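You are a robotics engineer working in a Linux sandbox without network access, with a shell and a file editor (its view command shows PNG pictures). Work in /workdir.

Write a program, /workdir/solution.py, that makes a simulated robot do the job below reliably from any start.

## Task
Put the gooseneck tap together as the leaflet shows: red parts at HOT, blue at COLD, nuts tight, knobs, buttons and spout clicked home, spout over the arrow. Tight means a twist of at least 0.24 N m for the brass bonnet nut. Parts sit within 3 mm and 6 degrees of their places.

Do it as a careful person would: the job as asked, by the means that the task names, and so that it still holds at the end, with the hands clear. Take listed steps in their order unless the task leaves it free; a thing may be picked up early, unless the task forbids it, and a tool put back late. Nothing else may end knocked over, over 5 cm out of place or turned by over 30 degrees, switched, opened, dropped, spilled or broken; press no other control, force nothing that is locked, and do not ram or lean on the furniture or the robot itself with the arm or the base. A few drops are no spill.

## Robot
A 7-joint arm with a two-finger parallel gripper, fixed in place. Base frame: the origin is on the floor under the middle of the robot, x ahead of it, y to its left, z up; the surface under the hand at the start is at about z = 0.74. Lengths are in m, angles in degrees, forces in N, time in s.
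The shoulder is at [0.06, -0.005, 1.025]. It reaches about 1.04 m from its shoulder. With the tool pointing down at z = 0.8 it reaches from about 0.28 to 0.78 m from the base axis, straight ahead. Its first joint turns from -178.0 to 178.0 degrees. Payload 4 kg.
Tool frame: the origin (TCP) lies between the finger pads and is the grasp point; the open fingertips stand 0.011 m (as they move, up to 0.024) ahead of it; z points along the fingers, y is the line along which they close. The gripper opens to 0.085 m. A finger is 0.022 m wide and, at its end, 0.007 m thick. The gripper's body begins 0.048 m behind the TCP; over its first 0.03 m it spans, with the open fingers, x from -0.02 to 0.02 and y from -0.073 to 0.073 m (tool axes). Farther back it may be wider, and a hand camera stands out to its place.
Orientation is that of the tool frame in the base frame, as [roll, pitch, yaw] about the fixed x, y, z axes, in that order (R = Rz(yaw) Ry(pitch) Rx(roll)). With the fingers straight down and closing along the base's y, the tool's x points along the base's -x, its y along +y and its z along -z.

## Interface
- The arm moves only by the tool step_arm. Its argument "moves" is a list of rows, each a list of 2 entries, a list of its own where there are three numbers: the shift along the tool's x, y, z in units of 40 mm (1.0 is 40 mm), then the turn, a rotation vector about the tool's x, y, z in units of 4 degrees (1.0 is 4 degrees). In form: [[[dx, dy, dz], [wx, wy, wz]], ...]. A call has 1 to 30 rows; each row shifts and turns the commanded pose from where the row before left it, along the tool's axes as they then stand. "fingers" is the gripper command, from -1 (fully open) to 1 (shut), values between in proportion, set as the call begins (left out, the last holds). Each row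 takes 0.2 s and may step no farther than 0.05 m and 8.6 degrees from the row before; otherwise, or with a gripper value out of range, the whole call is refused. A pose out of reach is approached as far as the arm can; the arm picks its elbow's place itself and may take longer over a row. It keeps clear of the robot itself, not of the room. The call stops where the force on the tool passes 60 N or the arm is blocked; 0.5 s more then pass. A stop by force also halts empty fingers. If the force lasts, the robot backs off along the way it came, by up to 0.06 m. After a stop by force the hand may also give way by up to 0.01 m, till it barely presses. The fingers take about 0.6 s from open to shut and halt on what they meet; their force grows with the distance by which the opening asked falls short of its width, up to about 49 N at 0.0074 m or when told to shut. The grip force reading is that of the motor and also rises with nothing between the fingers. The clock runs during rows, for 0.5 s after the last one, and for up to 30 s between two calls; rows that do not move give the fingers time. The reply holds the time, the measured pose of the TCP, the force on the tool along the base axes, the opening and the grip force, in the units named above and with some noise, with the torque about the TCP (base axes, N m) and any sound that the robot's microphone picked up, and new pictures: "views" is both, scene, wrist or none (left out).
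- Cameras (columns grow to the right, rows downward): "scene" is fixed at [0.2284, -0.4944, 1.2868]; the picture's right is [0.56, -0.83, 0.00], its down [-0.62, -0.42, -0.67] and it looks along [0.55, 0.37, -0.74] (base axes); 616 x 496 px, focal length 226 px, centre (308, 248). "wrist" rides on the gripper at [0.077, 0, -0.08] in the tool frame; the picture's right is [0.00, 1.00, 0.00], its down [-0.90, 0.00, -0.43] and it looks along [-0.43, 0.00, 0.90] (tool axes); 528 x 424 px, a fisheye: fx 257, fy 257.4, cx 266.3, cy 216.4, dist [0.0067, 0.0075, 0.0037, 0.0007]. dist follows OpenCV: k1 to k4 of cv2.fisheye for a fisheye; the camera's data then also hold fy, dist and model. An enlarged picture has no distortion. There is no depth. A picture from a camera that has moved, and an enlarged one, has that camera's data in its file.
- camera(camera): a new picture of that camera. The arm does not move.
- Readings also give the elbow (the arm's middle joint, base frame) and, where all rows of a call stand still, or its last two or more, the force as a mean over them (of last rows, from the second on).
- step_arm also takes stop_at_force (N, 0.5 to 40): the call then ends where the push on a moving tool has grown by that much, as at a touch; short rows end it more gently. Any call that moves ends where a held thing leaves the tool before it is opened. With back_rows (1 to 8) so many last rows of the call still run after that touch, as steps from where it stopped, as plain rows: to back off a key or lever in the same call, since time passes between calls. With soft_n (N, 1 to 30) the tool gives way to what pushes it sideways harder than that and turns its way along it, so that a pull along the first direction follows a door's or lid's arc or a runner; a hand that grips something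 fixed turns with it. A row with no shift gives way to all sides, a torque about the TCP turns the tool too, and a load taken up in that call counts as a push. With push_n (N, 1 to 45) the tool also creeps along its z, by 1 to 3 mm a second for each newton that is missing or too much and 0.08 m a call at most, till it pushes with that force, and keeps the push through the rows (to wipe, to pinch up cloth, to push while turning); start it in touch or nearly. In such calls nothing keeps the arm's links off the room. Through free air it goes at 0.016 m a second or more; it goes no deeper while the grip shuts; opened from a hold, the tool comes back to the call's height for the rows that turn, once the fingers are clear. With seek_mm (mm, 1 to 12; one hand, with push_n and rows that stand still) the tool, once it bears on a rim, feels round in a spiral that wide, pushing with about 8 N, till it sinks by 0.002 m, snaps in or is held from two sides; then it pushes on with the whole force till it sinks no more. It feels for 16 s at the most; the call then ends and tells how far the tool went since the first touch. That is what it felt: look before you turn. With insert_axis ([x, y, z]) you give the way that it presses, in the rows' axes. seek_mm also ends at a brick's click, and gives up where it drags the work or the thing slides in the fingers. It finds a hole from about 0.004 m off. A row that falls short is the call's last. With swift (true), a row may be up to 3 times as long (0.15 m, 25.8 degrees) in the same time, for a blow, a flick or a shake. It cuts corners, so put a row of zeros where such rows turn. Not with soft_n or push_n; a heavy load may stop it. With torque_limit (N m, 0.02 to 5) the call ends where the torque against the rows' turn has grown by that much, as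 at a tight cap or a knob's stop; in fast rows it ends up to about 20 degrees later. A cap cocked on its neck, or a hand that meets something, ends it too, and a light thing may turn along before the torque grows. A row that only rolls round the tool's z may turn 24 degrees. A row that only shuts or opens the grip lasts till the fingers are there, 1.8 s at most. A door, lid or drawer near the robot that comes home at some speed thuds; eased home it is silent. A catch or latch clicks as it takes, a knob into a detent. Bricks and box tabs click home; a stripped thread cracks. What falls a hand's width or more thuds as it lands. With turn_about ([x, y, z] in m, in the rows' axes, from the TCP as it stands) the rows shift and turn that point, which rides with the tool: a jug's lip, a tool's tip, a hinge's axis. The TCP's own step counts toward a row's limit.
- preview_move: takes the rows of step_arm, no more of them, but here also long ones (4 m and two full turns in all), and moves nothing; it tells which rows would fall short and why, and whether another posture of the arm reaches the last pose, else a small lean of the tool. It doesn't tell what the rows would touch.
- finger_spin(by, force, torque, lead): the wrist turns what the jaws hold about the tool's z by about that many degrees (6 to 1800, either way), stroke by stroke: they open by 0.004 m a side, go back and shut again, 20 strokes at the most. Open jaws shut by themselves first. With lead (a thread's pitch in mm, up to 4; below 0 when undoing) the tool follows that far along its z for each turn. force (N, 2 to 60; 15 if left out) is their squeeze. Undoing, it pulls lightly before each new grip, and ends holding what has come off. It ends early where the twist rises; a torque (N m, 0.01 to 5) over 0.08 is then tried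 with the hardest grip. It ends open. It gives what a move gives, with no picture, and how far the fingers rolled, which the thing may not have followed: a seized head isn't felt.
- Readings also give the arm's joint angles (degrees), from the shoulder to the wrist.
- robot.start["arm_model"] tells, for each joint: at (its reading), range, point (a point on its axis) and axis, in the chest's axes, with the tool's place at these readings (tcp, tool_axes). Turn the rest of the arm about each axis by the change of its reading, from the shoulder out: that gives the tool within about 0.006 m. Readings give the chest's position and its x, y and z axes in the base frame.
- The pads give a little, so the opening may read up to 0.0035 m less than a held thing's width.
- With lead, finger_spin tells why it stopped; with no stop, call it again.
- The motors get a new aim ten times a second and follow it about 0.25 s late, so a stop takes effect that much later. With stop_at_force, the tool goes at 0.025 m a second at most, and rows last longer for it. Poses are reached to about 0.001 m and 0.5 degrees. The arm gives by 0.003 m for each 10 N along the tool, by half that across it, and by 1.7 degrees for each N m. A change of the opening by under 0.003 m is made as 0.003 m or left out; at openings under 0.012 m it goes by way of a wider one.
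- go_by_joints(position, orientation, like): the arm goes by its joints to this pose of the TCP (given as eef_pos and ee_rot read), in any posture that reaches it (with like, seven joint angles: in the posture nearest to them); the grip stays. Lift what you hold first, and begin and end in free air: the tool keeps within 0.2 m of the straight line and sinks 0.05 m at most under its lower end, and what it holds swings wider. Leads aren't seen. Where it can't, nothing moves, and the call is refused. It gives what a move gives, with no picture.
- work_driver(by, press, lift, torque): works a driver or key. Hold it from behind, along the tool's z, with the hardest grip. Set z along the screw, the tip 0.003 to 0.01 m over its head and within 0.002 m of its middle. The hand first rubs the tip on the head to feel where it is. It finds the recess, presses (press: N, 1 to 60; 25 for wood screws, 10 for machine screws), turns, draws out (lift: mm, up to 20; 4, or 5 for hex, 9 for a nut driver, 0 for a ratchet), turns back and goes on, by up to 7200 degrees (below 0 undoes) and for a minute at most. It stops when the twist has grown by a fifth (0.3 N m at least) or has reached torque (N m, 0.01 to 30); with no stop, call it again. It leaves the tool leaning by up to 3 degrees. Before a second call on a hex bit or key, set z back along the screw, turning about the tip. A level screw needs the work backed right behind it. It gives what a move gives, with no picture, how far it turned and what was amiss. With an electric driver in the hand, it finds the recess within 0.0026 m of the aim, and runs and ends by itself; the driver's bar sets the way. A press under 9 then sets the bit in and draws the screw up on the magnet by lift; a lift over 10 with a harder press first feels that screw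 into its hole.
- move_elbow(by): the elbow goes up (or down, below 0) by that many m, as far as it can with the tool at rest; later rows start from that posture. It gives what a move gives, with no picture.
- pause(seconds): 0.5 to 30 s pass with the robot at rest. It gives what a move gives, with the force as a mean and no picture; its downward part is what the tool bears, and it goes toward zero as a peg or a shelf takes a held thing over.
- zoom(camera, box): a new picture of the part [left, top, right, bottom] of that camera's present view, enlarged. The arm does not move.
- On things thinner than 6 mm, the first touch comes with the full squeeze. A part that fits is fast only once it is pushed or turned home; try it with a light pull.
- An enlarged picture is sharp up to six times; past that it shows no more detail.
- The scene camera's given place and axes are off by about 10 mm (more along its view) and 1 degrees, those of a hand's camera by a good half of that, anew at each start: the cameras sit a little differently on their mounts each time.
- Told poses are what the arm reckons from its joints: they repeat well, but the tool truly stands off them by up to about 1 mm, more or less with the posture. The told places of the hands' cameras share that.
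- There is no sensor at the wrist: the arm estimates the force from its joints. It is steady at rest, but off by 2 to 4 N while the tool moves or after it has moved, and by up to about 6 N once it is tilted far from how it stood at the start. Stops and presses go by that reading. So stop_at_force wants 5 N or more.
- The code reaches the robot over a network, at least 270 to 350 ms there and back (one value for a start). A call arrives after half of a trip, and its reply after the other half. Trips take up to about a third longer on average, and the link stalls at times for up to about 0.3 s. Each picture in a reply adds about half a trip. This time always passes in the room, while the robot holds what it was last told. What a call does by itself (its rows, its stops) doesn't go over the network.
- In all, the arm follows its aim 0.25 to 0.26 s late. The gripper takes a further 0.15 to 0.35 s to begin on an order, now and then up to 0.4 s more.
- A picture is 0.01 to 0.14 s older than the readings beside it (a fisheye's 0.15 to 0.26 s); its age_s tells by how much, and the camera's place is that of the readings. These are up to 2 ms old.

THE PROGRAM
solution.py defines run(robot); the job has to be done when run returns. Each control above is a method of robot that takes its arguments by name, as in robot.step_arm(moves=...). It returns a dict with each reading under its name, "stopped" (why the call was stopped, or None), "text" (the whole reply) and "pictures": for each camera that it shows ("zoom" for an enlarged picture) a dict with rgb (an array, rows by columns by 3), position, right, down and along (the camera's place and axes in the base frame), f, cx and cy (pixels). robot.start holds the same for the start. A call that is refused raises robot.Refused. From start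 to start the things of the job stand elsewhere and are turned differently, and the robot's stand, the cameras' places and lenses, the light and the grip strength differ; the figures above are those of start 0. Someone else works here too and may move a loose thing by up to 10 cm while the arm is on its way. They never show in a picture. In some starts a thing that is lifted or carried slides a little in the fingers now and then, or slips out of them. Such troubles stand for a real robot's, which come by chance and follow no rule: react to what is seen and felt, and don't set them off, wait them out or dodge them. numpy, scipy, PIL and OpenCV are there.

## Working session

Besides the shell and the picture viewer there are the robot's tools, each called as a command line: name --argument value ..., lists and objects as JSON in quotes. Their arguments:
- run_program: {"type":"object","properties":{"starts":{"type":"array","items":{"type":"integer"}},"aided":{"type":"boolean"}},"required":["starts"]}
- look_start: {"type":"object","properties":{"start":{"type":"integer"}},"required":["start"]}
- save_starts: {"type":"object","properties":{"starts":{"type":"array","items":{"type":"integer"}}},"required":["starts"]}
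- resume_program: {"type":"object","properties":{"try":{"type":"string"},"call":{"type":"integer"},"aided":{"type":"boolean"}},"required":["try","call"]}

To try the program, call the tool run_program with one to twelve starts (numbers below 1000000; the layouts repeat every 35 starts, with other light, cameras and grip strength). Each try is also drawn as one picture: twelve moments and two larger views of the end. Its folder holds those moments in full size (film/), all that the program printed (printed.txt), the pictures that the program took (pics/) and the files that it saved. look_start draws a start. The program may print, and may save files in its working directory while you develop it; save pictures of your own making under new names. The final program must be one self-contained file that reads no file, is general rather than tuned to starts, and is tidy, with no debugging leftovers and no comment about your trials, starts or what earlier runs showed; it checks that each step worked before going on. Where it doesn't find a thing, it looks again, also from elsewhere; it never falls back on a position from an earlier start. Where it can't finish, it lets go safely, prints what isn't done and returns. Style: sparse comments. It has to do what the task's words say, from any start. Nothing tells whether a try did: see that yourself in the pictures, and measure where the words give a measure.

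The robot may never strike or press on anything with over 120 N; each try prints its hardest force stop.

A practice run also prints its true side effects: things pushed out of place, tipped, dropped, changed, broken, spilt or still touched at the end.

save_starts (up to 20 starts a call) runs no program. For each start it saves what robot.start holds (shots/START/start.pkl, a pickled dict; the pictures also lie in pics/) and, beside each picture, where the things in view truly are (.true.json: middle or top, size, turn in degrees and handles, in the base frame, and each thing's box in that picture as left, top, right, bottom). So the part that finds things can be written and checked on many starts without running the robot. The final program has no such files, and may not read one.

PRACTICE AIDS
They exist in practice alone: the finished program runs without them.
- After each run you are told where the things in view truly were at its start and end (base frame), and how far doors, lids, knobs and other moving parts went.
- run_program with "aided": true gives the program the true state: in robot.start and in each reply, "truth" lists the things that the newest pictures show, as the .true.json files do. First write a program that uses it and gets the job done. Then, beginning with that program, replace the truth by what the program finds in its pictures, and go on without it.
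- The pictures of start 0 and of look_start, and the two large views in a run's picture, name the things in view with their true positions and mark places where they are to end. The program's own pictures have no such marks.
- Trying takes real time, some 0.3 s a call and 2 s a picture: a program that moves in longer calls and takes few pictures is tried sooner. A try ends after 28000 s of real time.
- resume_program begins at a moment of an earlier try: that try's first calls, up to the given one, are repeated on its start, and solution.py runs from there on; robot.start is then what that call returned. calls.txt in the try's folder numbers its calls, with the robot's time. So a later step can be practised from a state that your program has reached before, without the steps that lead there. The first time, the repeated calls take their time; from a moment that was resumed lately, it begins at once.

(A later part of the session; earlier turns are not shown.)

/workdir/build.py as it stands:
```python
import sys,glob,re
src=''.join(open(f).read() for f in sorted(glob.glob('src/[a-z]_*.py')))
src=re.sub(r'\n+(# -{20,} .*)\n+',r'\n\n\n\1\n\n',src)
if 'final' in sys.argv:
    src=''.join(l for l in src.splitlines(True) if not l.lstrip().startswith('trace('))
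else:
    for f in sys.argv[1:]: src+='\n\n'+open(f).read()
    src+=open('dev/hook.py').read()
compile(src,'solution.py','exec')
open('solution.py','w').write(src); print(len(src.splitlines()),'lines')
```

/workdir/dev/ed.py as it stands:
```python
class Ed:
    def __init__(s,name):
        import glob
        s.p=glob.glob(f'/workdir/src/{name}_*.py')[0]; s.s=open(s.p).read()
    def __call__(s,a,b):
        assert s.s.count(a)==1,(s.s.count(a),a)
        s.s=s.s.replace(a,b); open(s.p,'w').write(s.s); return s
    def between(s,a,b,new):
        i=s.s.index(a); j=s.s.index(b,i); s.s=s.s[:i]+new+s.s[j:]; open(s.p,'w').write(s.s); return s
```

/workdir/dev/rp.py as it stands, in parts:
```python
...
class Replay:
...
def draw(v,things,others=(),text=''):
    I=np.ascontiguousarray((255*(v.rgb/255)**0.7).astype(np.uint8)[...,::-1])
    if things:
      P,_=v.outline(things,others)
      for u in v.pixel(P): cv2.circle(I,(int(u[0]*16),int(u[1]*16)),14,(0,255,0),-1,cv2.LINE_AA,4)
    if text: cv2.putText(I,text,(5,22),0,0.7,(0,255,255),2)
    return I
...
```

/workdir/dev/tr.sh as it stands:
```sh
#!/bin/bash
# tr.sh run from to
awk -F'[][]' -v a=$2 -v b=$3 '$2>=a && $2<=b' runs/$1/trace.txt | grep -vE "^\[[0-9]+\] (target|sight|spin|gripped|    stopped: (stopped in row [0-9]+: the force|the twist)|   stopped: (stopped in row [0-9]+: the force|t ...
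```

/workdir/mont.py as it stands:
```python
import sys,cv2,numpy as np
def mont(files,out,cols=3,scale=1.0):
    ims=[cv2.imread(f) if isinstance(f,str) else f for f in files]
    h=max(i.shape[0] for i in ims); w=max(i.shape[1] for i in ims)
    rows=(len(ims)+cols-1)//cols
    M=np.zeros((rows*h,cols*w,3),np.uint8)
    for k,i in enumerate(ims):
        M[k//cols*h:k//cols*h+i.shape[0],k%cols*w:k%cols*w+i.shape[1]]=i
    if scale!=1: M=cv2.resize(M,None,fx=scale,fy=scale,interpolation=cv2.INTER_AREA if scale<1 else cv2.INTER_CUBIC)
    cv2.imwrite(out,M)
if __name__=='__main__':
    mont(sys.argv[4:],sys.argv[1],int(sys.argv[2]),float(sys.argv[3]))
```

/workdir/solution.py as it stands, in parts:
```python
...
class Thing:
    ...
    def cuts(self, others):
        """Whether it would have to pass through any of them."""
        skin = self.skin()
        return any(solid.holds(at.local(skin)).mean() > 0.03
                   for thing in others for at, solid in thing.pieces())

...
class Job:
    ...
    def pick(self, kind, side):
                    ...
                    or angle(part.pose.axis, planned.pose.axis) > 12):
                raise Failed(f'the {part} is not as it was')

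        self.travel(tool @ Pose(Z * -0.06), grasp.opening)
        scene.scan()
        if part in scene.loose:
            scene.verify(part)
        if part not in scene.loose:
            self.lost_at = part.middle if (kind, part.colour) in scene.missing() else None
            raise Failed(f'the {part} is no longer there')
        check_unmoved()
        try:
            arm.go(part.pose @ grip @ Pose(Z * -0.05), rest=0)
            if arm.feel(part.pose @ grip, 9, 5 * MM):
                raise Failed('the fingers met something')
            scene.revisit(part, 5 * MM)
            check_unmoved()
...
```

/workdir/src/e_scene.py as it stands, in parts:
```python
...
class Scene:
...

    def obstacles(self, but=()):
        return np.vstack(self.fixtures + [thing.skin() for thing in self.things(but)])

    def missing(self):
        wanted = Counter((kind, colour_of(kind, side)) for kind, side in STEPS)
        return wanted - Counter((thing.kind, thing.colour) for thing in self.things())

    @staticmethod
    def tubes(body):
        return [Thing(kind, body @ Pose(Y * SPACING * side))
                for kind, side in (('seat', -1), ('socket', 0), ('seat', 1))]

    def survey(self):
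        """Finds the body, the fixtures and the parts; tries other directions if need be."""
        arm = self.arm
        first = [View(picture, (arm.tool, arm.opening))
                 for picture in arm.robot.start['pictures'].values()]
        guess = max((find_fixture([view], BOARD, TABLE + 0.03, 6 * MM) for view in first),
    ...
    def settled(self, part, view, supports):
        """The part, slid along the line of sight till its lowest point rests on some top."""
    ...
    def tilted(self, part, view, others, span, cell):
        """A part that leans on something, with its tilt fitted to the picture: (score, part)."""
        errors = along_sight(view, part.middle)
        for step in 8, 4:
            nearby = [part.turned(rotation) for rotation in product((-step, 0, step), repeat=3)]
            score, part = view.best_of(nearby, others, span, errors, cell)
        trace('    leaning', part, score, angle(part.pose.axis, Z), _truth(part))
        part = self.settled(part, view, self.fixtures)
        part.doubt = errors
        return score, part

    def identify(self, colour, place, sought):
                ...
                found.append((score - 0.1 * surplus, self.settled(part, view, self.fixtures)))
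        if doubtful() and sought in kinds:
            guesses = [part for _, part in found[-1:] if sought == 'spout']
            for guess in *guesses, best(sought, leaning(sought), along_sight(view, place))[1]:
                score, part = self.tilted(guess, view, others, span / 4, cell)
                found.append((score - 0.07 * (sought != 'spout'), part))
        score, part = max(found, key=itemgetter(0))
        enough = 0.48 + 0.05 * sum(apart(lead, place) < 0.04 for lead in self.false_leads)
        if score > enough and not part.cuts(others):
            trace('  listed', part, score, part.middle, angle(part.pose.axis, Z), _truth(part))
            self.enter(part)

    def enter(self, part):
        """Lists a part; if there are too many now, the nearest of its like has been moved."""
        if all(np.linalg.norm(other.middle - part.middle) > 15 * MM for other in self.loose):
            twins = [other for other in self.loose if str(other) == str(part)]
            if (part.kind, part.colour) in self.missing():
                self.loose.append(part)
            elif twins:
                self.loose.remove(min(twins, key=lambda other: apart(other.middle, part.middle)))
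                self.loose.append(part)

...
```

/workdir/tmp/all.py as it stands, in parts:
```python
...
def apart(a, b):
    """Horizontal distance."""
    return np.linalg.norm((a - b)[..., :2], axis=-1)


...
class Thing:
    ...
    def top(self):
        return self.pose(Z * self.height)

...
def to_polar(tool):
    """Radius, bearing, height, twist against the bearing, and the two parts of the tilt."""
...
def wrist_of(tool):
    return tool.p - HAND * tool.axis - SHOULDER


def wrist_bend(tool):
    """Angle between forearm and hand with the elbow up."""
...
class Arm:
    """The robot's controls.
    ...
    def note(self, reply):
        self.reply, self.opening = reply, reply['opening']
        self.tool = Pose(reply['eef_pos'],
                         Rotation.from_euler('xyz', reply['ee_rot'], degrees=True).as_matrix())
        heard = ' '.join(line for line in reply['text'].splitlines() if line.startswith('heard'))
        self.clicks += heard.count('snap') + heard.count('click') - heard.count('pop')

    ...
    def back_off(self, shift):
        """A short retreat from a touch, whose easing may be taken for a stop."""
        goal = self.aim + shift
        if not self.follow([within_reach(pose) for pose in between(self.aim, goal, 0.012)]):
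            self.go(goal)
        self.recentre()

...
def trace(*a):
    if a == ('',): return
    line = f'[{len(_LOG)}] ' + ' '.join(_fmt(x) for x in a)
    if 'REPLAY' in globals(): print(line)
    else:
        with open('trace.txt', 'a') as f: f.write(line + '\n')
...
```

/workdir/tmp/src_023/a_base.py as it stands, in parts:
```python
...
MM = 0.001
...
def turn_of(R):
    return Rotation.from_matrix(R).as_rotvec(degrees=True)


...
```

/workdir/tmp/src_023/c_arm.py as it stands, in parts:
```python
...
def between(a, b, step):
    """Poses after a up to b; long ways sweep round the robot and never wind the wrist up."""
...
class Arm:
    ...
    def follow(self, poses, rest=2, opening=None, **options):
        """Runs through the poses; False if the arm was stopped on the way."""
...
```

View /workdir/tmp/m.png

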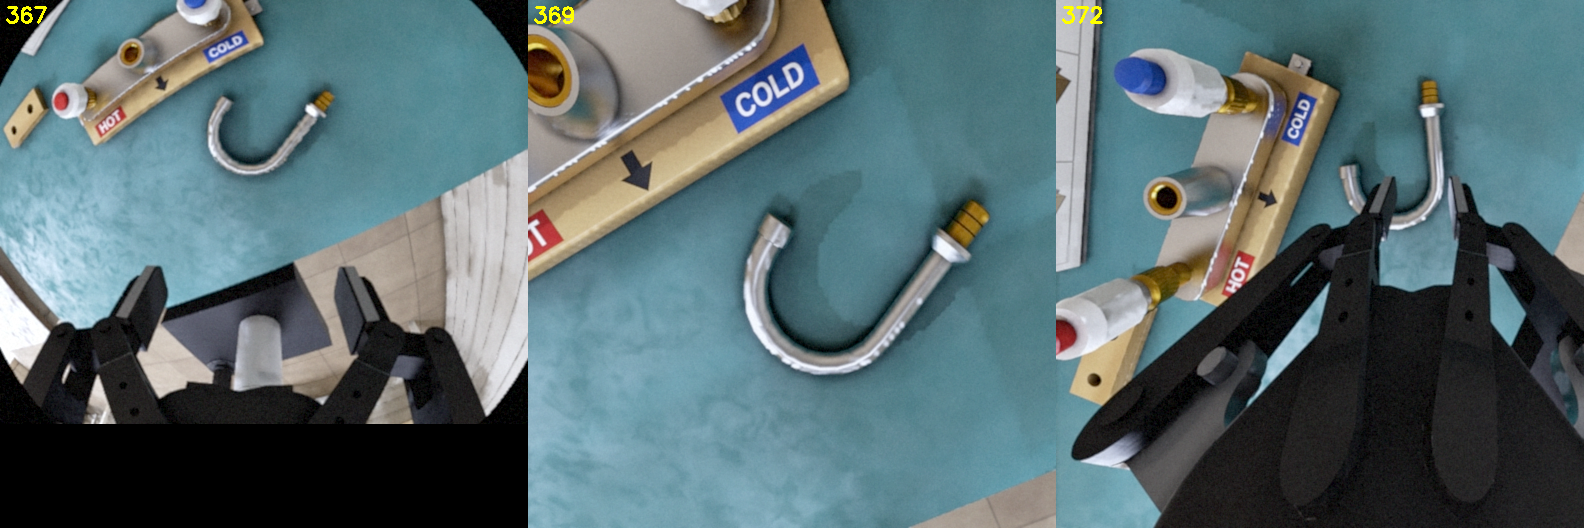

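```bash
cd /workdir; grep -h "\] stand" runs/02[2-5]*/trace.txt | awk '{printf "%.2f\n",$3}' | sort | uniq -c | awk '{printf "%s:%s ",$2,$1}'; echo; n=$(grep "INJECT drop collar" runs/025_start49/trace.txt | sed 's/^\[\([0-9]*\).*/\1/'); dev/tr.sh 025_start49 $n $((n+130)) 130 | grep -v "leaning\|identify\|\] stand\|\] spout " | head -60
```

```text
0.00:1148 0.57:1 0.59:1 0.62:2 0.65:1 0.69:2 0.71:1 0.72:6 0.73:9 0.74:6 0.75:7 0.76:2 0.77:2 0.78:1 0.80:2 0.81:2 0.82:16 0.83:1 0.84:19 0.86:5 
[350] INJECT drop collar hover [ 0.652 -0.056 0.856 ]
[351] PROBLEM the part slipped out of the fingers
[359] listed collar 0.614 [ 0.616 -0.187 0.793] 105.9 | err [ -36. -130. -13.] tilt 106/0
[359] pick collar [ 0.616 -0.187 0.793] 105.9 cost 20.1 [ 19. 0. -60.] 70.0 0
[362] revisit collar 0.46 [ 5.794 -14.523 -44.722] | err [ -30. -144. -57.] tilt 106/0
[362] PROBLEM the collar is not as it was
[362] unwinding [-78.4 71.7 -57.6 133.3 0.5 -43.5 68.0]
[365] PROBLEM there is no room to take the collar
[372] listed collar 0.634 [ 0.638 -0.008 0.798] 75.7 | err [-13. 49. -7.] tilt 76/0
[372] pick collar [ 0.638 -0.008 0.798] 75.7 cost 40.1 [ 36. 0. -15.] 74.0 72.5
[375] revisit collar 0 [ 9.235 2.315 -23.729] | err [ -4. 51. -31.] tilt 76/0
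[375] PROBLEM the collar is no longer there
[389] listed collar 0.486 [ 0.650 -0.236 0.797 ] 85.4 | err [ -2. -180. -9.] tilt 85/0
[389] pick collar [ 0.650 -0.236 0.797 ] 85.4 cost 25.5 [-68. -0. 5.] 70.0 -104
[392] revisit collar 0.203 [ 18.123 7.250 -13.320] | err [ 17. -172. -22.] tilt 84/0
[392] PROBLEM the collar is no longer there
[397] listed collar 0.633 [ 0.639 -0.008 0.798] 75.7 | err [-13. 49. -7.] tilt 76/0
[397] pick collar [ 0.639 -0.008 0.798] 75.7 cost 40.0 [ 36. 0. -15.] 74.2 72.5
[400] revisit collar 0.238 [-5.949 10.171 -0.505] | err [-19. 59. -8.] tilt 76/0
[400] PROBLEM the collar is no longer there
[408] listed collar 0.624 [ 0.616 -0.188 0.793] 106.0 | err [ -36. -131. -13.] tilt 106/0
[408] pick collar [ 0.616 -0.188 0.793] 106.0 cost 20.1 [ 19. 0. -60.] 70.0 0
[411] revisit collar 0.65 [ 5.294 -13.414 -39.184] | err [ -30. -145. -52.] tilt 112/0
[411] PROBLEM the collar is not as it was
[411] unwinding [-80.2 74.1 -60.8 133.1 -3.5 -43.2 74.0]
[414] PROBLEM there is no room to take the collar
[422] listed collar 0.62 [ 0.611 -0.191 0.793] 101.1 | err [ -40. -135. -12.] tilt 101/0
[422] pick collar [ 0.611 -0.191 0.793] 101.1 cost 16.5 [ 19. 0. -60.] 70.0 0
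[425] revisit collar 0.322 [ 6.517 -11.508 -39.963] | err [ -34. -146. -52.] tilt 101/0
[425] PROBLEM the collar is no longer there
[425] unwinding [-75.2 65.3 -49.0 134.1 11.3 -44.3 53.5]
[435] listed collar 0.599 [ 0.652 -0.057 0.806] 0 | err [ 1. -0. 1.] tilt 0/0
[435] pick collar [ 0.652 -0.057 0.806] 0 cost 3.1 [-85. 0. 0.] 70.0 None
[438] revisit collar 0.687 [-0.802 0.470 -0.159] | err [0. 0. 0.] tilt 0/0
[441] revisit collar 0.748 [0.155 0.494 0.090] | err [0. 1. 1.] tilt 0/0
[443] insert collar cost 1.7 [-71. -0. 0.] yaw -170.0
[446] held collar 0.729 [ 0.156 0.374 -0.207] [-0.001 0.177 0.000] | err [-0. 1. 1.] tilt 0/0
[451] pick spout [ 0.769 -0.402 0.801] 2.0 cost 8.5 [129. -2. 48.] 39.0 None
[456] revisit spout 0.677 [-0.396 0.375 2.093] | err [ 1. -1. -1.] tilt 1/1 yaw -1
[459] revisit spout 0.682 [-0.174 0.420 0.828] | err [ 0. -1. 0.] tilt 2/1 yaw -1
[462] stopped: stopped in row 8: the arm was blocked; the commanded pose is now the measured one [0.768 -0.4 0.838] [2.1 -1.1 0]
[463] stopped: stopped in row 5: the arm was blocked; the commanded pose is now the measured one [0.769 -0.4 0.841] [2.5 -2.1 0.5]
[466] PROBLEM the arm was held up on its way
[466] pick spout [ 0.769 -0.401 0.804] 1.5 cost 16.3 [127. -2. 47.] 39.0 None
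[469] revisit spout 0.683 [0.199 0.331 1.179] | err [ 1. -1. -1.] tilt 1/2 yaw -3
[472] revisit spout 0.673 [-0.281 0.723 0.961] | err [ 0. -1. 0.] tilt 2/2 yaw -2
[475] stopped: stopped in row 8: the arm was blocked; the commanded pose is now the measured one [0.768 -0.4 0.839] [2.7 -4.2 4.5]
[477] held spout 0.704 [-0.058 0.212 -0.175] [-1.706 -2.810 -1.115] | err [-0. -1. 0.] tilt 4/3 yaw 0
[477] insert spout cost 4.9 [107. 1. 45.] yaw 0
[480] held spout 0.612 [-0.011 -0.259 0.198] [0.215 0.312 0.064 ] | err [-0. -1. -1.] tilt 0/1 yaw -0
```

```bash
cd /workdir; python3 - <<'E'
exec(open('dev/rp.py').read())
rb=Replay('025_start49'); arm=Arm(rb)
for c in (454,459,461,462,463,474,475,476,479):
    n,k,r=rb.log[c-1]
    if 'opening' not in r: continue
    arm.note(r); print(c,n,len(k.get('moves',[])),arm.tool.p.round(3),to_polar(arm.tool)[3:].round(0),r['joint angles'],'bend %.0f span %.3f'%(wrist_bend(arm.tool),np.linalg.norm(wrist_of(arm.tool))),np.round(r['elbow'],2))
E
grep -h "pick spout" runs/02[0-5]*/trace.txt | grep None | sed -E 's/([0-9]\.[0-9]{2})[0-9]+/\1/g; s/ +/ /g' | awk '{$1="";print}' | grep "0.80\]\|0.80 \]" | cut -c12-70| sort | uniq | head -40; grep -c "was blocked" runs/02[0-5]*/trace.txt | grep -v ":0"
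```

```text
454 step_arm 7 [ 0.759 -0.358  0.872] [126.  -2.  48.] [-15.2, 64.6, -9.7, 49.9, 63.2, 60.4, 81.1] bend 57 span 0.666 [ 0.42 -0.1   1.21]
461 step_arm 1 [ 0.768 -0.402  0.836] [127.  -2.  46.] [-18.1, 71.8, -10.1, 39.1, 60.9, 60.7, 86.7] bend 58 span 0.692 [ 0.44 -0.13  1.16]
462 step_arm 8 [ 0.768 -0.4    0.838] [128.  -1.  45.] [-18.1, 72.1, -10.1, 36.9, 58.4, 62.1, 90.4] bend 59 span 0.696 [ 0.44 -0.13  1.16]
463 step_arm 5 [ 0.769 -0.4    0.841] [128.  -1.  45.] [-17.8, 71.9, -9.2, 36.6, 57.2, 62.1, 91.0] bend 60 span 0.696 [ 0.44 -0.13  1.16]
474 step_arm 1 [ 0.768 -0.4    0.838] [130.  -2.  48.] [-16.7, 69.8, -5.6, 44.2, 60.2, 56.3, 85.0] bend 55 span 0.681 [ 0.44 -0.12  1.17]
475 step_arm 8 [ 0.768 -0.4    0.838] [130.  -1.  47.] [-17.1, 69.9, -5.9, 42.7, 58.0, 57.0, 88.2] bend 55 span 0.684 [ 0.44 -0.12  1.17]
476 step_arm 5 [ 0.768 -0.4    0.908] [130.  -1.  48.] [-16.9, 65.1, -6.5, 41.0, 56.3, 61.3, 92.7] bend 60 span 0.688 [ 0.42 -0.12  1.2 ]
479 step_arm 15 [ 0.66  -0.102  0.944] [107.   1.  45.] [7.0, 47.3, -8.3, 71.0, 52.5, 76.3, 65.2] bend 74 span 0.602 [0.37 0.03 1.31]
 [ 0.39 -0.68 0.80] 1.9 cost 8.1 [117. -2. 47.] 39.0 None
 [ 0.71 -0.14 0.80] 0.83 cost 7.0 [93. -1. 47.] 39.0 None
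 [ 0.71 -0.25 0.80] 1.7 cost 7.0 [100. -2. 47.] 39.0 None
 [ 0.71 -0.35 0.80] 1.9 cost 7.2 [107. -2. 47.] 39.0 None
 [ 0.71 -0.35 0.80] 2.0 cost 7.1 [106. -2. 47.] 39.0 None
 [ 0.71 -0.40 0.80] 1.7 cost 7.7 [121. -2. 48.] 39.0 None
 [ 0.71 -0.40 0.80] 1.8 cost 7.7 [121. -2. 47.] 39.0 None
 [ 0.71 -0.45 0.80] 2.0 cost 7.8 [124. -2. 47.] 39.0 None
 [ 0.71 -0.45 0.80] 2.0 cost 7.8 [124. -2. 48.] 39.0 None
 [ 0.72 -0.14 0.80] 1.7 cost 7.1 [93. -2. 47.] 39.0 None
 [ 0.72 -0.14 0.80] 1.8 cost 7.1 [92. -2. 47.] 39.0 None
 [ 0.72 -0.15 0.80] 1.8 cost 7.1 [92. -2. 47.] 39.0 None
 [ 0.72 -0.15 0.80] 1.9 cost 7.1 [92. -2. 47.] 39.0 None
 [ 0.72 -0.35 0.80] 1.8 cost 12.2 [138. -2. 48.] 39.0 None
 [ 0.72 -0.39 0.80] 0.59 cost 7.7 [122. -1. 47.] 39.0 None
 [ 0.72 -0.40 0.80] 1.9 cost 7.7 [121. -2. 47.] 39.0 None
 [ 0.72 -0.45 0.80] 2.0 cost 7.8 [124. -2. 48.] 39.0 None
 [ 0.72 -0.49 0.80] 2.0 cost 7.9 [127. -2. 48.] 39.0 None
 [ 0.72 -0.50 0.80] 1.9 cost 7.9 [127. -2. 48.] 39.0 None
 [ 0.72 -0.55 0.80] 2.0 cost 8.8 [140. -2. 48.] 39.0 None
 [ 0.76 -0.40 0.80] 1.5 cost 16.3 [127. -2. 47.] 39.0 None
 [ 0.76 -0.40 0.80] 2.0 cost 8.5 [129. -2. 48.] 39.0 None
 [ 0.77 -0.40 0.80 ] 2.1 cost 8.5 [129. -2. 48.] 39.0 None
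 [ 0.77 -0.40 0.80] 0.97 cost 8.4 [130. -1. 47.] 39.0 None
 [0.89 0.26 0.80] 0.86 cost 11.8 [137. -1. 54.] 39.0 None
 [0.89 0.26 0.80] 0.98 cost 12.0 [138. -1. 54.] 39.0 None
 [0.90 0.26 0.80] 2.0 cost 11.9 [137. -2. 55.] 39.0 None
runs/021_start19/trace.txt:20
runs/024_start37/trace.txt:1
runs/024_start39/trace.txt:1
runs/024_start53/trace.txt:1
runs/025_start47/trace.txt:1
runs/025_start49/trace.txt:3
```

```bash
cd /workdir; for d in 024_start37 024_start39 024_start53 025_start47; do grep -B1 -A1 "was blocked" runs/$d/trace.txt | sed -E 's/([0-9]\.[0-9]{3})[0-9]/\1/g; s/ +/ /g; s/; the commanded pose is now the measured one//' | cut -c1-120; done; python3 - <<'E'
exec(open('dev/rp.py').read())
rb=Replay('025_start49')
print(rb.log[461][2]['text'][:700]); print(np.round([r[0] for r in rb.log[461][1]['moves']],2).tolist(), {k:v for k,v in rb.log[461][1].items() if k!='moves'})
for c in range(459,467): r=rb.log[c-1][2]; print(c,rb.log[c-1][0],r.get('clock'),r.get('eef_pos'),r.get('wrist_force'),r.get('wrist_torque'),r.get('opening'),[(t['centre'],t.get('tilt')) for t in r.get('truth',[]) if 'gooseneck' in t['name']])
E
```

```text
[242] gripped 18.4 [-7.8 74.3 11.2 33.1 37.7 75.0 78.5]
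[243] stopped: stopped in row 8: the arm was blocked [0.719 -0.35 0.836] [5.6 -4.2 -2.2]
[245] held spout 0.613 [0.609 0.230 1.864] [-0.938 -2.785 -0.712 ] | err [-1. -0. -3.] tilt 2/1 yaw -1
[238] gripped 18.5 [-43.0 70.3 12.4 43.2 39.6 62.3 81.6]
[239] stopped: stopped in row 8: the arm was blocked [0.402 -0.685 0.835] [0.1 -1.7 2.4]
[241] wide 0.598 0.629
[237] gripped 18.4 [-10.3 69.0 13.8 46.8 39.6 57.5 82.9]
[238] stopped: stopped in row 8: the arm was blocked [0.719 -0.4 0.835] [1.2 -2.4 -1.5]
[240] held spout 0.618 [-0.197 0.402 1.254] [-1.797 -2.273 -1.138] | err [ 0. -2. -3.] tilt 3/3 yaw -1
[347] gripped 18.8 [-27.0 76.4 -19.2 30.4 68.7 66.5 88.8]
[348] stopped: stopped in row 8: the arm was blocked [0.719 -0.499 0.836] [2.2 -3.1 0.4]
[349] INJECT drop spout lift [ 0.716 -0.500 0.904]
clock: 1337.3
eef_pos: [0.7685, -0.4, 0.8376]
ee_rot: [179.1, 45.0, 98.4]
wrist_force: [2.1, -1.1, 0.0]
mean force: [29.95, -13.47, -15.57]
wrist_torque: [-0.21, -0.8, -0.07]
opening: 0.0186
gripper_force: 40.8
joint angles: [-18.1, 72.1, -10.1, 36.9, 58.4, 62.1, 90.4]
elbow: [0.438, -0.13, 1.155]
joints allow a turn about the tool's z of: [280.0, -80.0]
chest position: [0.0001, 0.0001, 1.0247]
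chest axes: [[1.0, 0.0, -0.0001], [0.0, 1.0, 0.0], [0.0001, 0.0, 1.0]]
stops so far: 1
stopped in row 8: the arm was blocked; the commanded pose is now the measured one
[[-0.21, 0.01, -0.2], [-0.21, 0.01, -0.2], [-0.21, 0.01, -0.2], [-0.21, 0.01, -0.2], [-0.21, 0.01, -0.2], [-0.21, 0.01, -0.2], [0.0, 0.0, 0.0], [0.0, 0.0, 0.0]] {}
459 zoom None None None None None [([0.716, -0.4, 0.835], 1)]
460 step_arm 1332.5 [0.7673, -0.402, 0.8351] [0.6, 0.3, 0.0] [-0.3, -0.04, -0.42] 0.0388 [([0.716, -0.4, 0.835], 1)]
461 step_arm 1334.3 [0.7683, -0.4016, 0.8355] [2.5, -0.3, -0.4] [-0.38, -0.04, -0.34] 0.0182 [([0.716, -0.4, 0.835], 1)]
462 step_arm 1337.3 [0.7685, -0.4, 0.8376] [2.1, -1.1, 0.0] [-0.21, -0.8, -0.07] 0.0186 [([0.717, -0.4, 0.837], 2)]
463 step_arm 1339.7 [0.7686, -0.3998, 0.8406] [2.5, -2.1, 0.5] [-0.25, -0.51, -0.18] 0.0186 [([0.717, -0.4, 0.84], 2)]
464 step_arm 1341.6 [0.7681, -0.3996, 0.838] [-0.3, 0.9, 6.5] [0.45, -0.12, -0.17] 0.0186 [([0.716, -0.4, 0.837], 2)]
465 step_arm 1343.5 [0.768, -0.3996, 0.8378] [-1.2, -1.5, 2.1] [0.12, -0.06, -0.13] 0.0395 [([0.716, -0.4, 0.837], 2)]
466 step_arm 1345.9 [0.7597, -0.3582, 0.8752] [1.4, -1.5, 0.0] [-0.13, 0.03, -0.52] 0.0395 [([0.716, -0.4, 0.837], 2)]
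```

```bash
cd /workdir; cat src/a_base.py src/b_view.py src/c_arm.py > solution.py; cat >> solution.py <<'E'


def run(robot):
    arm = Arm.__new__(Arm); arm.robot = robot; arm.clicks, arm.held, arm.stuck = 0, None, False
    arm.note(robot.start); arm.aim = t0 = arm.tool
    def show():
        print(((arm.tool.p - t0.p) / MM).round(1), turn_of(arm.tool.R @ t0.R.T).round(1), arm.reply['wrist_force'], arm.reply.get('mean force'), arm.reply['stopped'], arm.reply['clock'],
          [(t['centre'], t.get('tilt')) for t in arm.reply.get('truth', []) if 'gooseneck' in t['name']], arm.reply['text'].splitlines()[-1][:150])
    show()
    arm.follow(between(arm.aim, arm.aim + Z * 0.04, 4 * MM), soft_n=2); show()
    arm.aim = arm.tool
    arm.follow(between(arm.aim, arm.aim + Z * 0.03, 12 * MM)); show()
E
```

```text
(no output)
```

resume_program --try "025_start49" --call 461 --aided true

```text
start 49: the program ran to its end; ended at 1340 s after 2 calls; force stops 0; side effects: nf spout is still touched; picture: runs/026_start49/film.png
truly, at the start (base frame, m): red cartridge middle [0.466, -0.056, 0.766], turned -90.0 degrees; blue cartridge middle [0.849, 0.004, 0.766], turned 6.0 degrees; chrome spout collar middle [0.762, -0.069, 0.756], turned 176.0 degrees; brass bonnet nut middle [0.555, 0.235, 0.748], turned 34.0 degrees; brass bonnet nut middle [0.629, 0.115, 0.748], turned -175.0 degrees; white tap knob middle [0.381, -0.202, 0.755], turned -31.0 degrees; white tap knob middle [0.433, -0.297, 0.755], turned -79.0 degrees; red index button middle [0.633, 0.289, 0.747], turned 65.0 degrees; blue index button middle [0.566, 0.165, 0.747], turned 138.0 degrees; gooseneck spout middle [0.716, -0.4, 0.835], turned -90.0 degrees
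truly, at the end (base frame, m): chrome spout collar middle [0.66, -0.1, 0.806], turned 119.0 degrees; brass bonnet nut middle [0.66, -0.202, 0.81], turned 133.0 degrees; brass bonnet nut middle [0.66, 0.002, 0.81], turned 102.0 degrees; white tap knob middle [0.66, -0.202, 0.835], turned -85.0 degrees; white tap knob middle [0.66, 0.002, 0.835], turned -39.0 degrees; red index button middle [0.66, 0.002, 0.852], turned 35.0 degrees; blue index button middle [0.66, -0.202, 0.852], turned 117.0 degrees; gooseneck spout middle [0.717, -0.399, 0.904], turned -91.0 degrees; leaflet middle [1.023, -0.138, 0.873], turned -92.0 degrees
[0. 0. 0.] [0. 0. 0.] [2.5, -0.3, -0.4] [1.52, -0.06, -0.28] None 1334.3 [([0.716, -0.4, 0.835], 1)] chest axes: [[1.0, 0.0, -0.0001], [0.0, 1.0, 0.0], [0.0001, 0.0, 1.0]]
[ 0.5 -0.1 38.8] [-0.  -0.6 -0.5] [-2.3, -0.1, -1.8] [-1.96, -0.28, -2.22] None 1337.8 [([0.717, -0.399, 0.874], 2)] chest axes: [[1.0, 0.0, 0.0], [0.0, 1.0, 0.0], [0.0, 0.0, 1.0]]
[ 0.6  0.2 68.3] [-0.1 -0.3 -0.5] [-1.9, -0.3, -2.6] [-2.04, 0.1, -2.95] None 1339.7 [([0.717, -0.399, 0.903], 2)] chest axes: [[1.0, 0.0, 0.0], [0.0, 1.0, 0.0], [0.0, 0.0, 1.0]]
```

resume_program --try "024_start37" --call 242 --aided true

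```text
start 37: the program ran to its end; ended at 727 s after 2 calls; force stops 0; side effects: nf spout is still touched; picture: runs/027_start37/film.png
truly, at the start (base frame, m): red cartridge middle [0.741, 0.115, 0.766], turned 146.0 degrees; blue cartridge middle [0.461, 0.252, 0.766], turned -30.0 degrees; chrome spout collar middle [0.683, 0.036, 0.756], turned 173.0 degrees; brass bonnet nut middle [0.808, 0.302, 0.748], turned -44.0 degrees; brass bonnet nut middle [0.475, 0.178, 0.748], turned 155.0 degrees; white tap knob middle [0.418, -0.234, 0.755], turned -81.0 degrees; white tap knob middle [0.446, -0.394, 0.755], turned -67.0 degrees; red index button middle [0.616, 0.25, 0.747], turned 85.0 degrees; blue index button middle [0.56, 0.234, 0.747], turned 157.0 degrees; gooseneck spout middle [0.666, -0.35, 0.835], turned -90.0 degrees
truly, at the end (base frame, m): chrome spout collar middle [0.61, -0.049, 0.806], turned 93.0 degrees; brass bonnet nut middle [0.61, -0.151, 0.81], turned -75.0 degrees; brass bonnet nut middle [0.61, 0.052, 0.81], turned 143.0 degrees; white tap knob middle [0.61, 0.052, 0.835], turned -41.0 degrees; white tap knob middle [0.61, -0.151, 0.835], turned -28.0 degrees; gooseneck spout middle [0.668, -0.351, 0.903], turned -90.0 degrees
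[0. 0. 0.] [0. 0. 0.] [5.3, -0.2, -0.4] [4.11, -0.21, -0.78] None 722.0 [([0.667, -0.349, 0.835], 1)] chest axes: [[1.0, 0.0, -0.0001], [0.0, 1.0, 0.0], [0.0001, 0.0, 1.0]]
[ 1.3 -1.8 38.8] [ 1.2 -0.8  0.2] [1.4, -1.6, -2.2] [1.05, -1.32, -3.23] None 725.5 [([0.668, -0.351, 0.873], 3)] chest axes: [[1.0, 0.0, 0.0], [0.0, 1.0, 0.0], [0.0, 0.0, 1.0]]
[ 1.3 -1.8 68.8] [ 1.2 -0.7  0.2] [2.6, -2.8, -3.2] [2.33, -2.63, -3.02] None 727.3 [([0.668, -0.351, 0.903], 3)] chest axes: [[1.0, 0.0, 0.0], [0.0, 1.0, 0.0], [0.0, 0.0, 1.0]]
```

```bash
cd /workdir; python3 - <<'E'
exec(open('/workdir/dev/ed.py').read())
c=Ed('c')
c('''    def recentre(self):
''','''    def draw(self, shift):
        """Pulls the held part out of a close hole, giving way sideways so that it can't jam."""
        self.follow(between(self.aim, self.aim + shift, 4 * MM), soft_n=2)
        self.aim = self.tool

    def recentre(self):
''')
g=Ed('g')
g("""            arm.back_off(Z * (0.07 if kind == 'spout' else 0.04))
""","""            if kind == 'spout' and part.upright:
                arm.draw(Z * 0.035)
                trace('drawn', (arm.tool.p - (part.pose @ grip).p) / MM, arm.reply['wrist_force'])
            arm.back_off(Z * 0.04)
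""")
g("""        for x, y in ((0, 0), (-0.1, 0.2), (-0.1, -0.2), (0.15, 0.25), (0.15, -0.25)):
""","""        for x, y in (0, 0), (-0.1, 0.2), (-0.1, -0.2), (0.15, 0.25), (0.15, -0.25), (0.3, 0):
""")
e=Ed('e')
e("""        if score > 0.6 or not self.stand:
""","""        if not self.stand or score > 0.65 and apart(top.p, self.stand.pose.p) < 0.15:
""")
E
grep -n "surplus" src/e_scene.py; n=$(grep "did not go in" runs/025_start46/trace.txt | sed 's/^\[\([0-9]*\).*/\1/'); awk -F'[][]' -v a=$((n-14)) -v b=$((n+10)) '$2>=a && $2<=b' runs/025_start46/trace.txt | sed -E 's/([0-9]\.[0-9]{2})[0-9]+/\1/g; s/ +/ /g' | cut -c1-150
```

```text
308:                surplus = (kind, part.colour) not in self.missing()
309:                found.append((score - 0.1 * surplus, self.settled(part, view, self.fixtures)))
[48] sight red cartridge 0.91 [ 0.60 -0.16 0.11 ] [ 0. 0. 160.] | err [ 0. -0. -1.] tilt 0/0
[48] pick blue cartridge [0.50 0.02 0.76] 0 cost 0.23 [-4. 0. 0.] 29.0 None
[51] revisit blue cartridge 0.84 [-0.15 0.63 0.08] | err [-0. 1. -1.] tilt 0/0
[54] revisit blue cartridge 0.83 [ 0.16 -0.03 0.11] | err [ 0. 1. -1.] tilt 0/0
[55] gripped 9.0 [-13.0 41.6 -24.4 104.6 25.5 39.3 -26.1]
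[56] insert blue cartridge cost 0.44 [-5. 0. 0.] yaw 160.0
[58] held blue cartridge 0.78 [-0.37 0.32 0.40] [ 0.24 -0.07 0.00] | err [-1. 0. -2.] tilt 0/0
[58] target 0.86 [-0.54 -0.17 -0.03] [-28.5 41.3 -23.0 83.9 17.4 58.3 -18.2]
[60] stopped: stopped in row 17: the force on the tool changed by as much as was asked; the commanded po [0.61 -0.15 0.84] [0.5 0.3 2.3]
[60] inserted [-0.06 0.27 3.32]
[61] stopped: stopped in row 3: it sank and bears again, or is held from two sides; the commanded pose i [0.60 -0.15 0.84] [0.8 -0.8 0.9]
[61] sought [-1.36 -0.32 3.42] stopped in row 3: it sank and bears again, or is held from t [0.8 -0.8 0.9]
[62] PROBLEM the blue cartridge did not go in
[62] insert blue cartridge cost 0.45 [-5. -0. -0.] yaw 160.0
[65] held blue cartridge 0.81 [0.75 0.02 2.42] [-0.04 -0.56 -0.00] | err [ 0. 0. -0.] tilt 1/0
[65] target 0.85 [-0.72 0.26 -0.05] [-28.1 41.0 -22.5 84.1 17.2 58.2 -18.2]
[67] stopped: stopped in row 18: the force on the tool changed by as much as was asked; the commanded po [0.61 -0.15 0.84] [1.4 -0.5 1.7]
[67] inserted [ 0.29 -0.73 0.81]
[70] sight blue cartridge 0.91 [-0.76 -0.38 -0.06] [ 0. 0. 160.] | err [-0. 0. -1.] tilt 0/0
[70] pick nut [0.57 0.24 0.74] 0 cost 0.02 [-16. 0. 0.] 56.0 None
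```

```bash
cd /workdir; python3 - <<'E'
exec(open('/workdir/dev/ed.py').read())
e=Ed('e')
e("""                surplus = (kind, part.colour) not in self.missing()
                found.append((score - 0.1 * surplus, self.settled(part, view, self.fixtures)))
""","""                part = self.settled(part, view, self.fixtures)
                found.append((score - 0.1 * (not self.lacks(part)), part))
""")
e("""        if score > enough and not part.cuts(others):
""","""        if score > enough and not part.cuts(others) and (colour != 'unclear' or self.lacks(part)):
""")
e("""            if (part.kind, part.colour) in self.missing():
                self.loose.append(part)
""","""            if self.lacks(part):
                self.loose.append(part)
""")
e("""    @staticmethod
    def tubes(body):
""","""    def lacks(self, part):
        return (part.kind, part.colour) in self.missing()

    @staticmethod
    def tubes(body):
""")
g=Ed('g')
g("part.middle if (kind, part.colour) in scene.missing() else None","part.middle if scene.lacks(part) else None")
E
grep -l Traceback runs/0{17,18,19,2?}*/trace.txt; sed -n '/def identify/,/def enter/p' src/e_scene.py | grep -v "trace("; python3 build.py final; awk 'length>100 {print FNR": "length}' solution.py; python3 dev/lint.py
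```

```text
    def identify(self, colour, place, sought):
        """Takes a close look at a spot, and lists the part that lies there."""
        kinds = [kind for kind in KINDS[colour] if (kind == 'spout') == (sought == 'spout')]
        span, cell = (0.08, 2.5 * MM) if sought == 'spout' else (0.022, 0.8 * MM)
        for neighbour in list(self.loose):
            if apart(neighbour.skin(), place).min() < 0.02:
                self.verify(neighbour)
        view = self.arm.zoom([Thing('collar', Pose(place - 0.015 * Z))], 2 * span - 0.02)
        others, found = self.round_about(place), [(0, None)]

        def best(kind, attitudes, errors=RESTING):
            rough = []
            for R in attitudes:
                part = Thing(kind, Pose(R=R), colour_of(kind, colour))
                part = part.moved(Pose(place - part.skin().mean(0)))
                part = self.settled(part, view, () if kind == 'spout' else self.fixtures)
                score, shift = view.match([part], (), span, cell)
                rough.append((score, part.moved(Pose(shift))))
            rough.sort(key=itemgetter(0), reverse=True)
            likely = [self.settled(part, view, self.fixtures) for _, part in rough[:100]]
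            likely.sort(key=lambda part: part.cuts(others))
            return view.best_of(likely[:6 + len(rough) // 20], others, span / 6, errors, cell, 1)

        def doubtful():
            return max(score for score, _ in found) < (0.85 if sought else 0.62)

        for attitudes in standing, lying:
            for kind in filter(attitudes, kinds) if doubtful() else ():
                score, part = best(kind, attitudes(kind))
                part = self.settled(part, view, self.fixtures)
                found.append((score - 0.1 * (not self.lacks(part)), part))
        if doubtful() and sought in kinds:
            guesses = [part for _, part in found[-1:] if sought == 'spout']
            for guess in *guesses, best(sought, leaning(sought), along_sight(view, place))[1]:
                score, part = self.tilted(guess, view, others, span / 4, cell)
                found.append((score - 0.07 * (sought != 'spout'), part))
        score, part = max(found, key=itemgetter(0))
        enough = 0.48 + 0.05 * sum(apart(lead, place) < 0.04 for lead in self.false_leads)
        if score > enough and not part.cuts(others) and (colour != 'unclear' or self.lacks(part)):
            self.enter(part)

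    def enter(self, part):
1746 lines
unused def rungrep: runs/017*/trace.txt: No such file or directory
```

```bash
cd /workdir; python3 - <<'E'
exec(open('/workdir/dev/ed.py').read())
g=Ed('g')
g("""    except GivenUp as reason:
        left""","""    except Exception as reason:  # whatever stopped the job, the hand still has to get clear
        left""")
E
python3 build.py final; awk 'length>100 {print FNR": "length}' solution.py; python3 dev/lint.py; grep -nE "trace|_truth|_inject|open\(|pickle" solution.py; rm -rf tmp/src_028; cp -r src tmp/src_028
```

```text
1746 lines
unused def run
```

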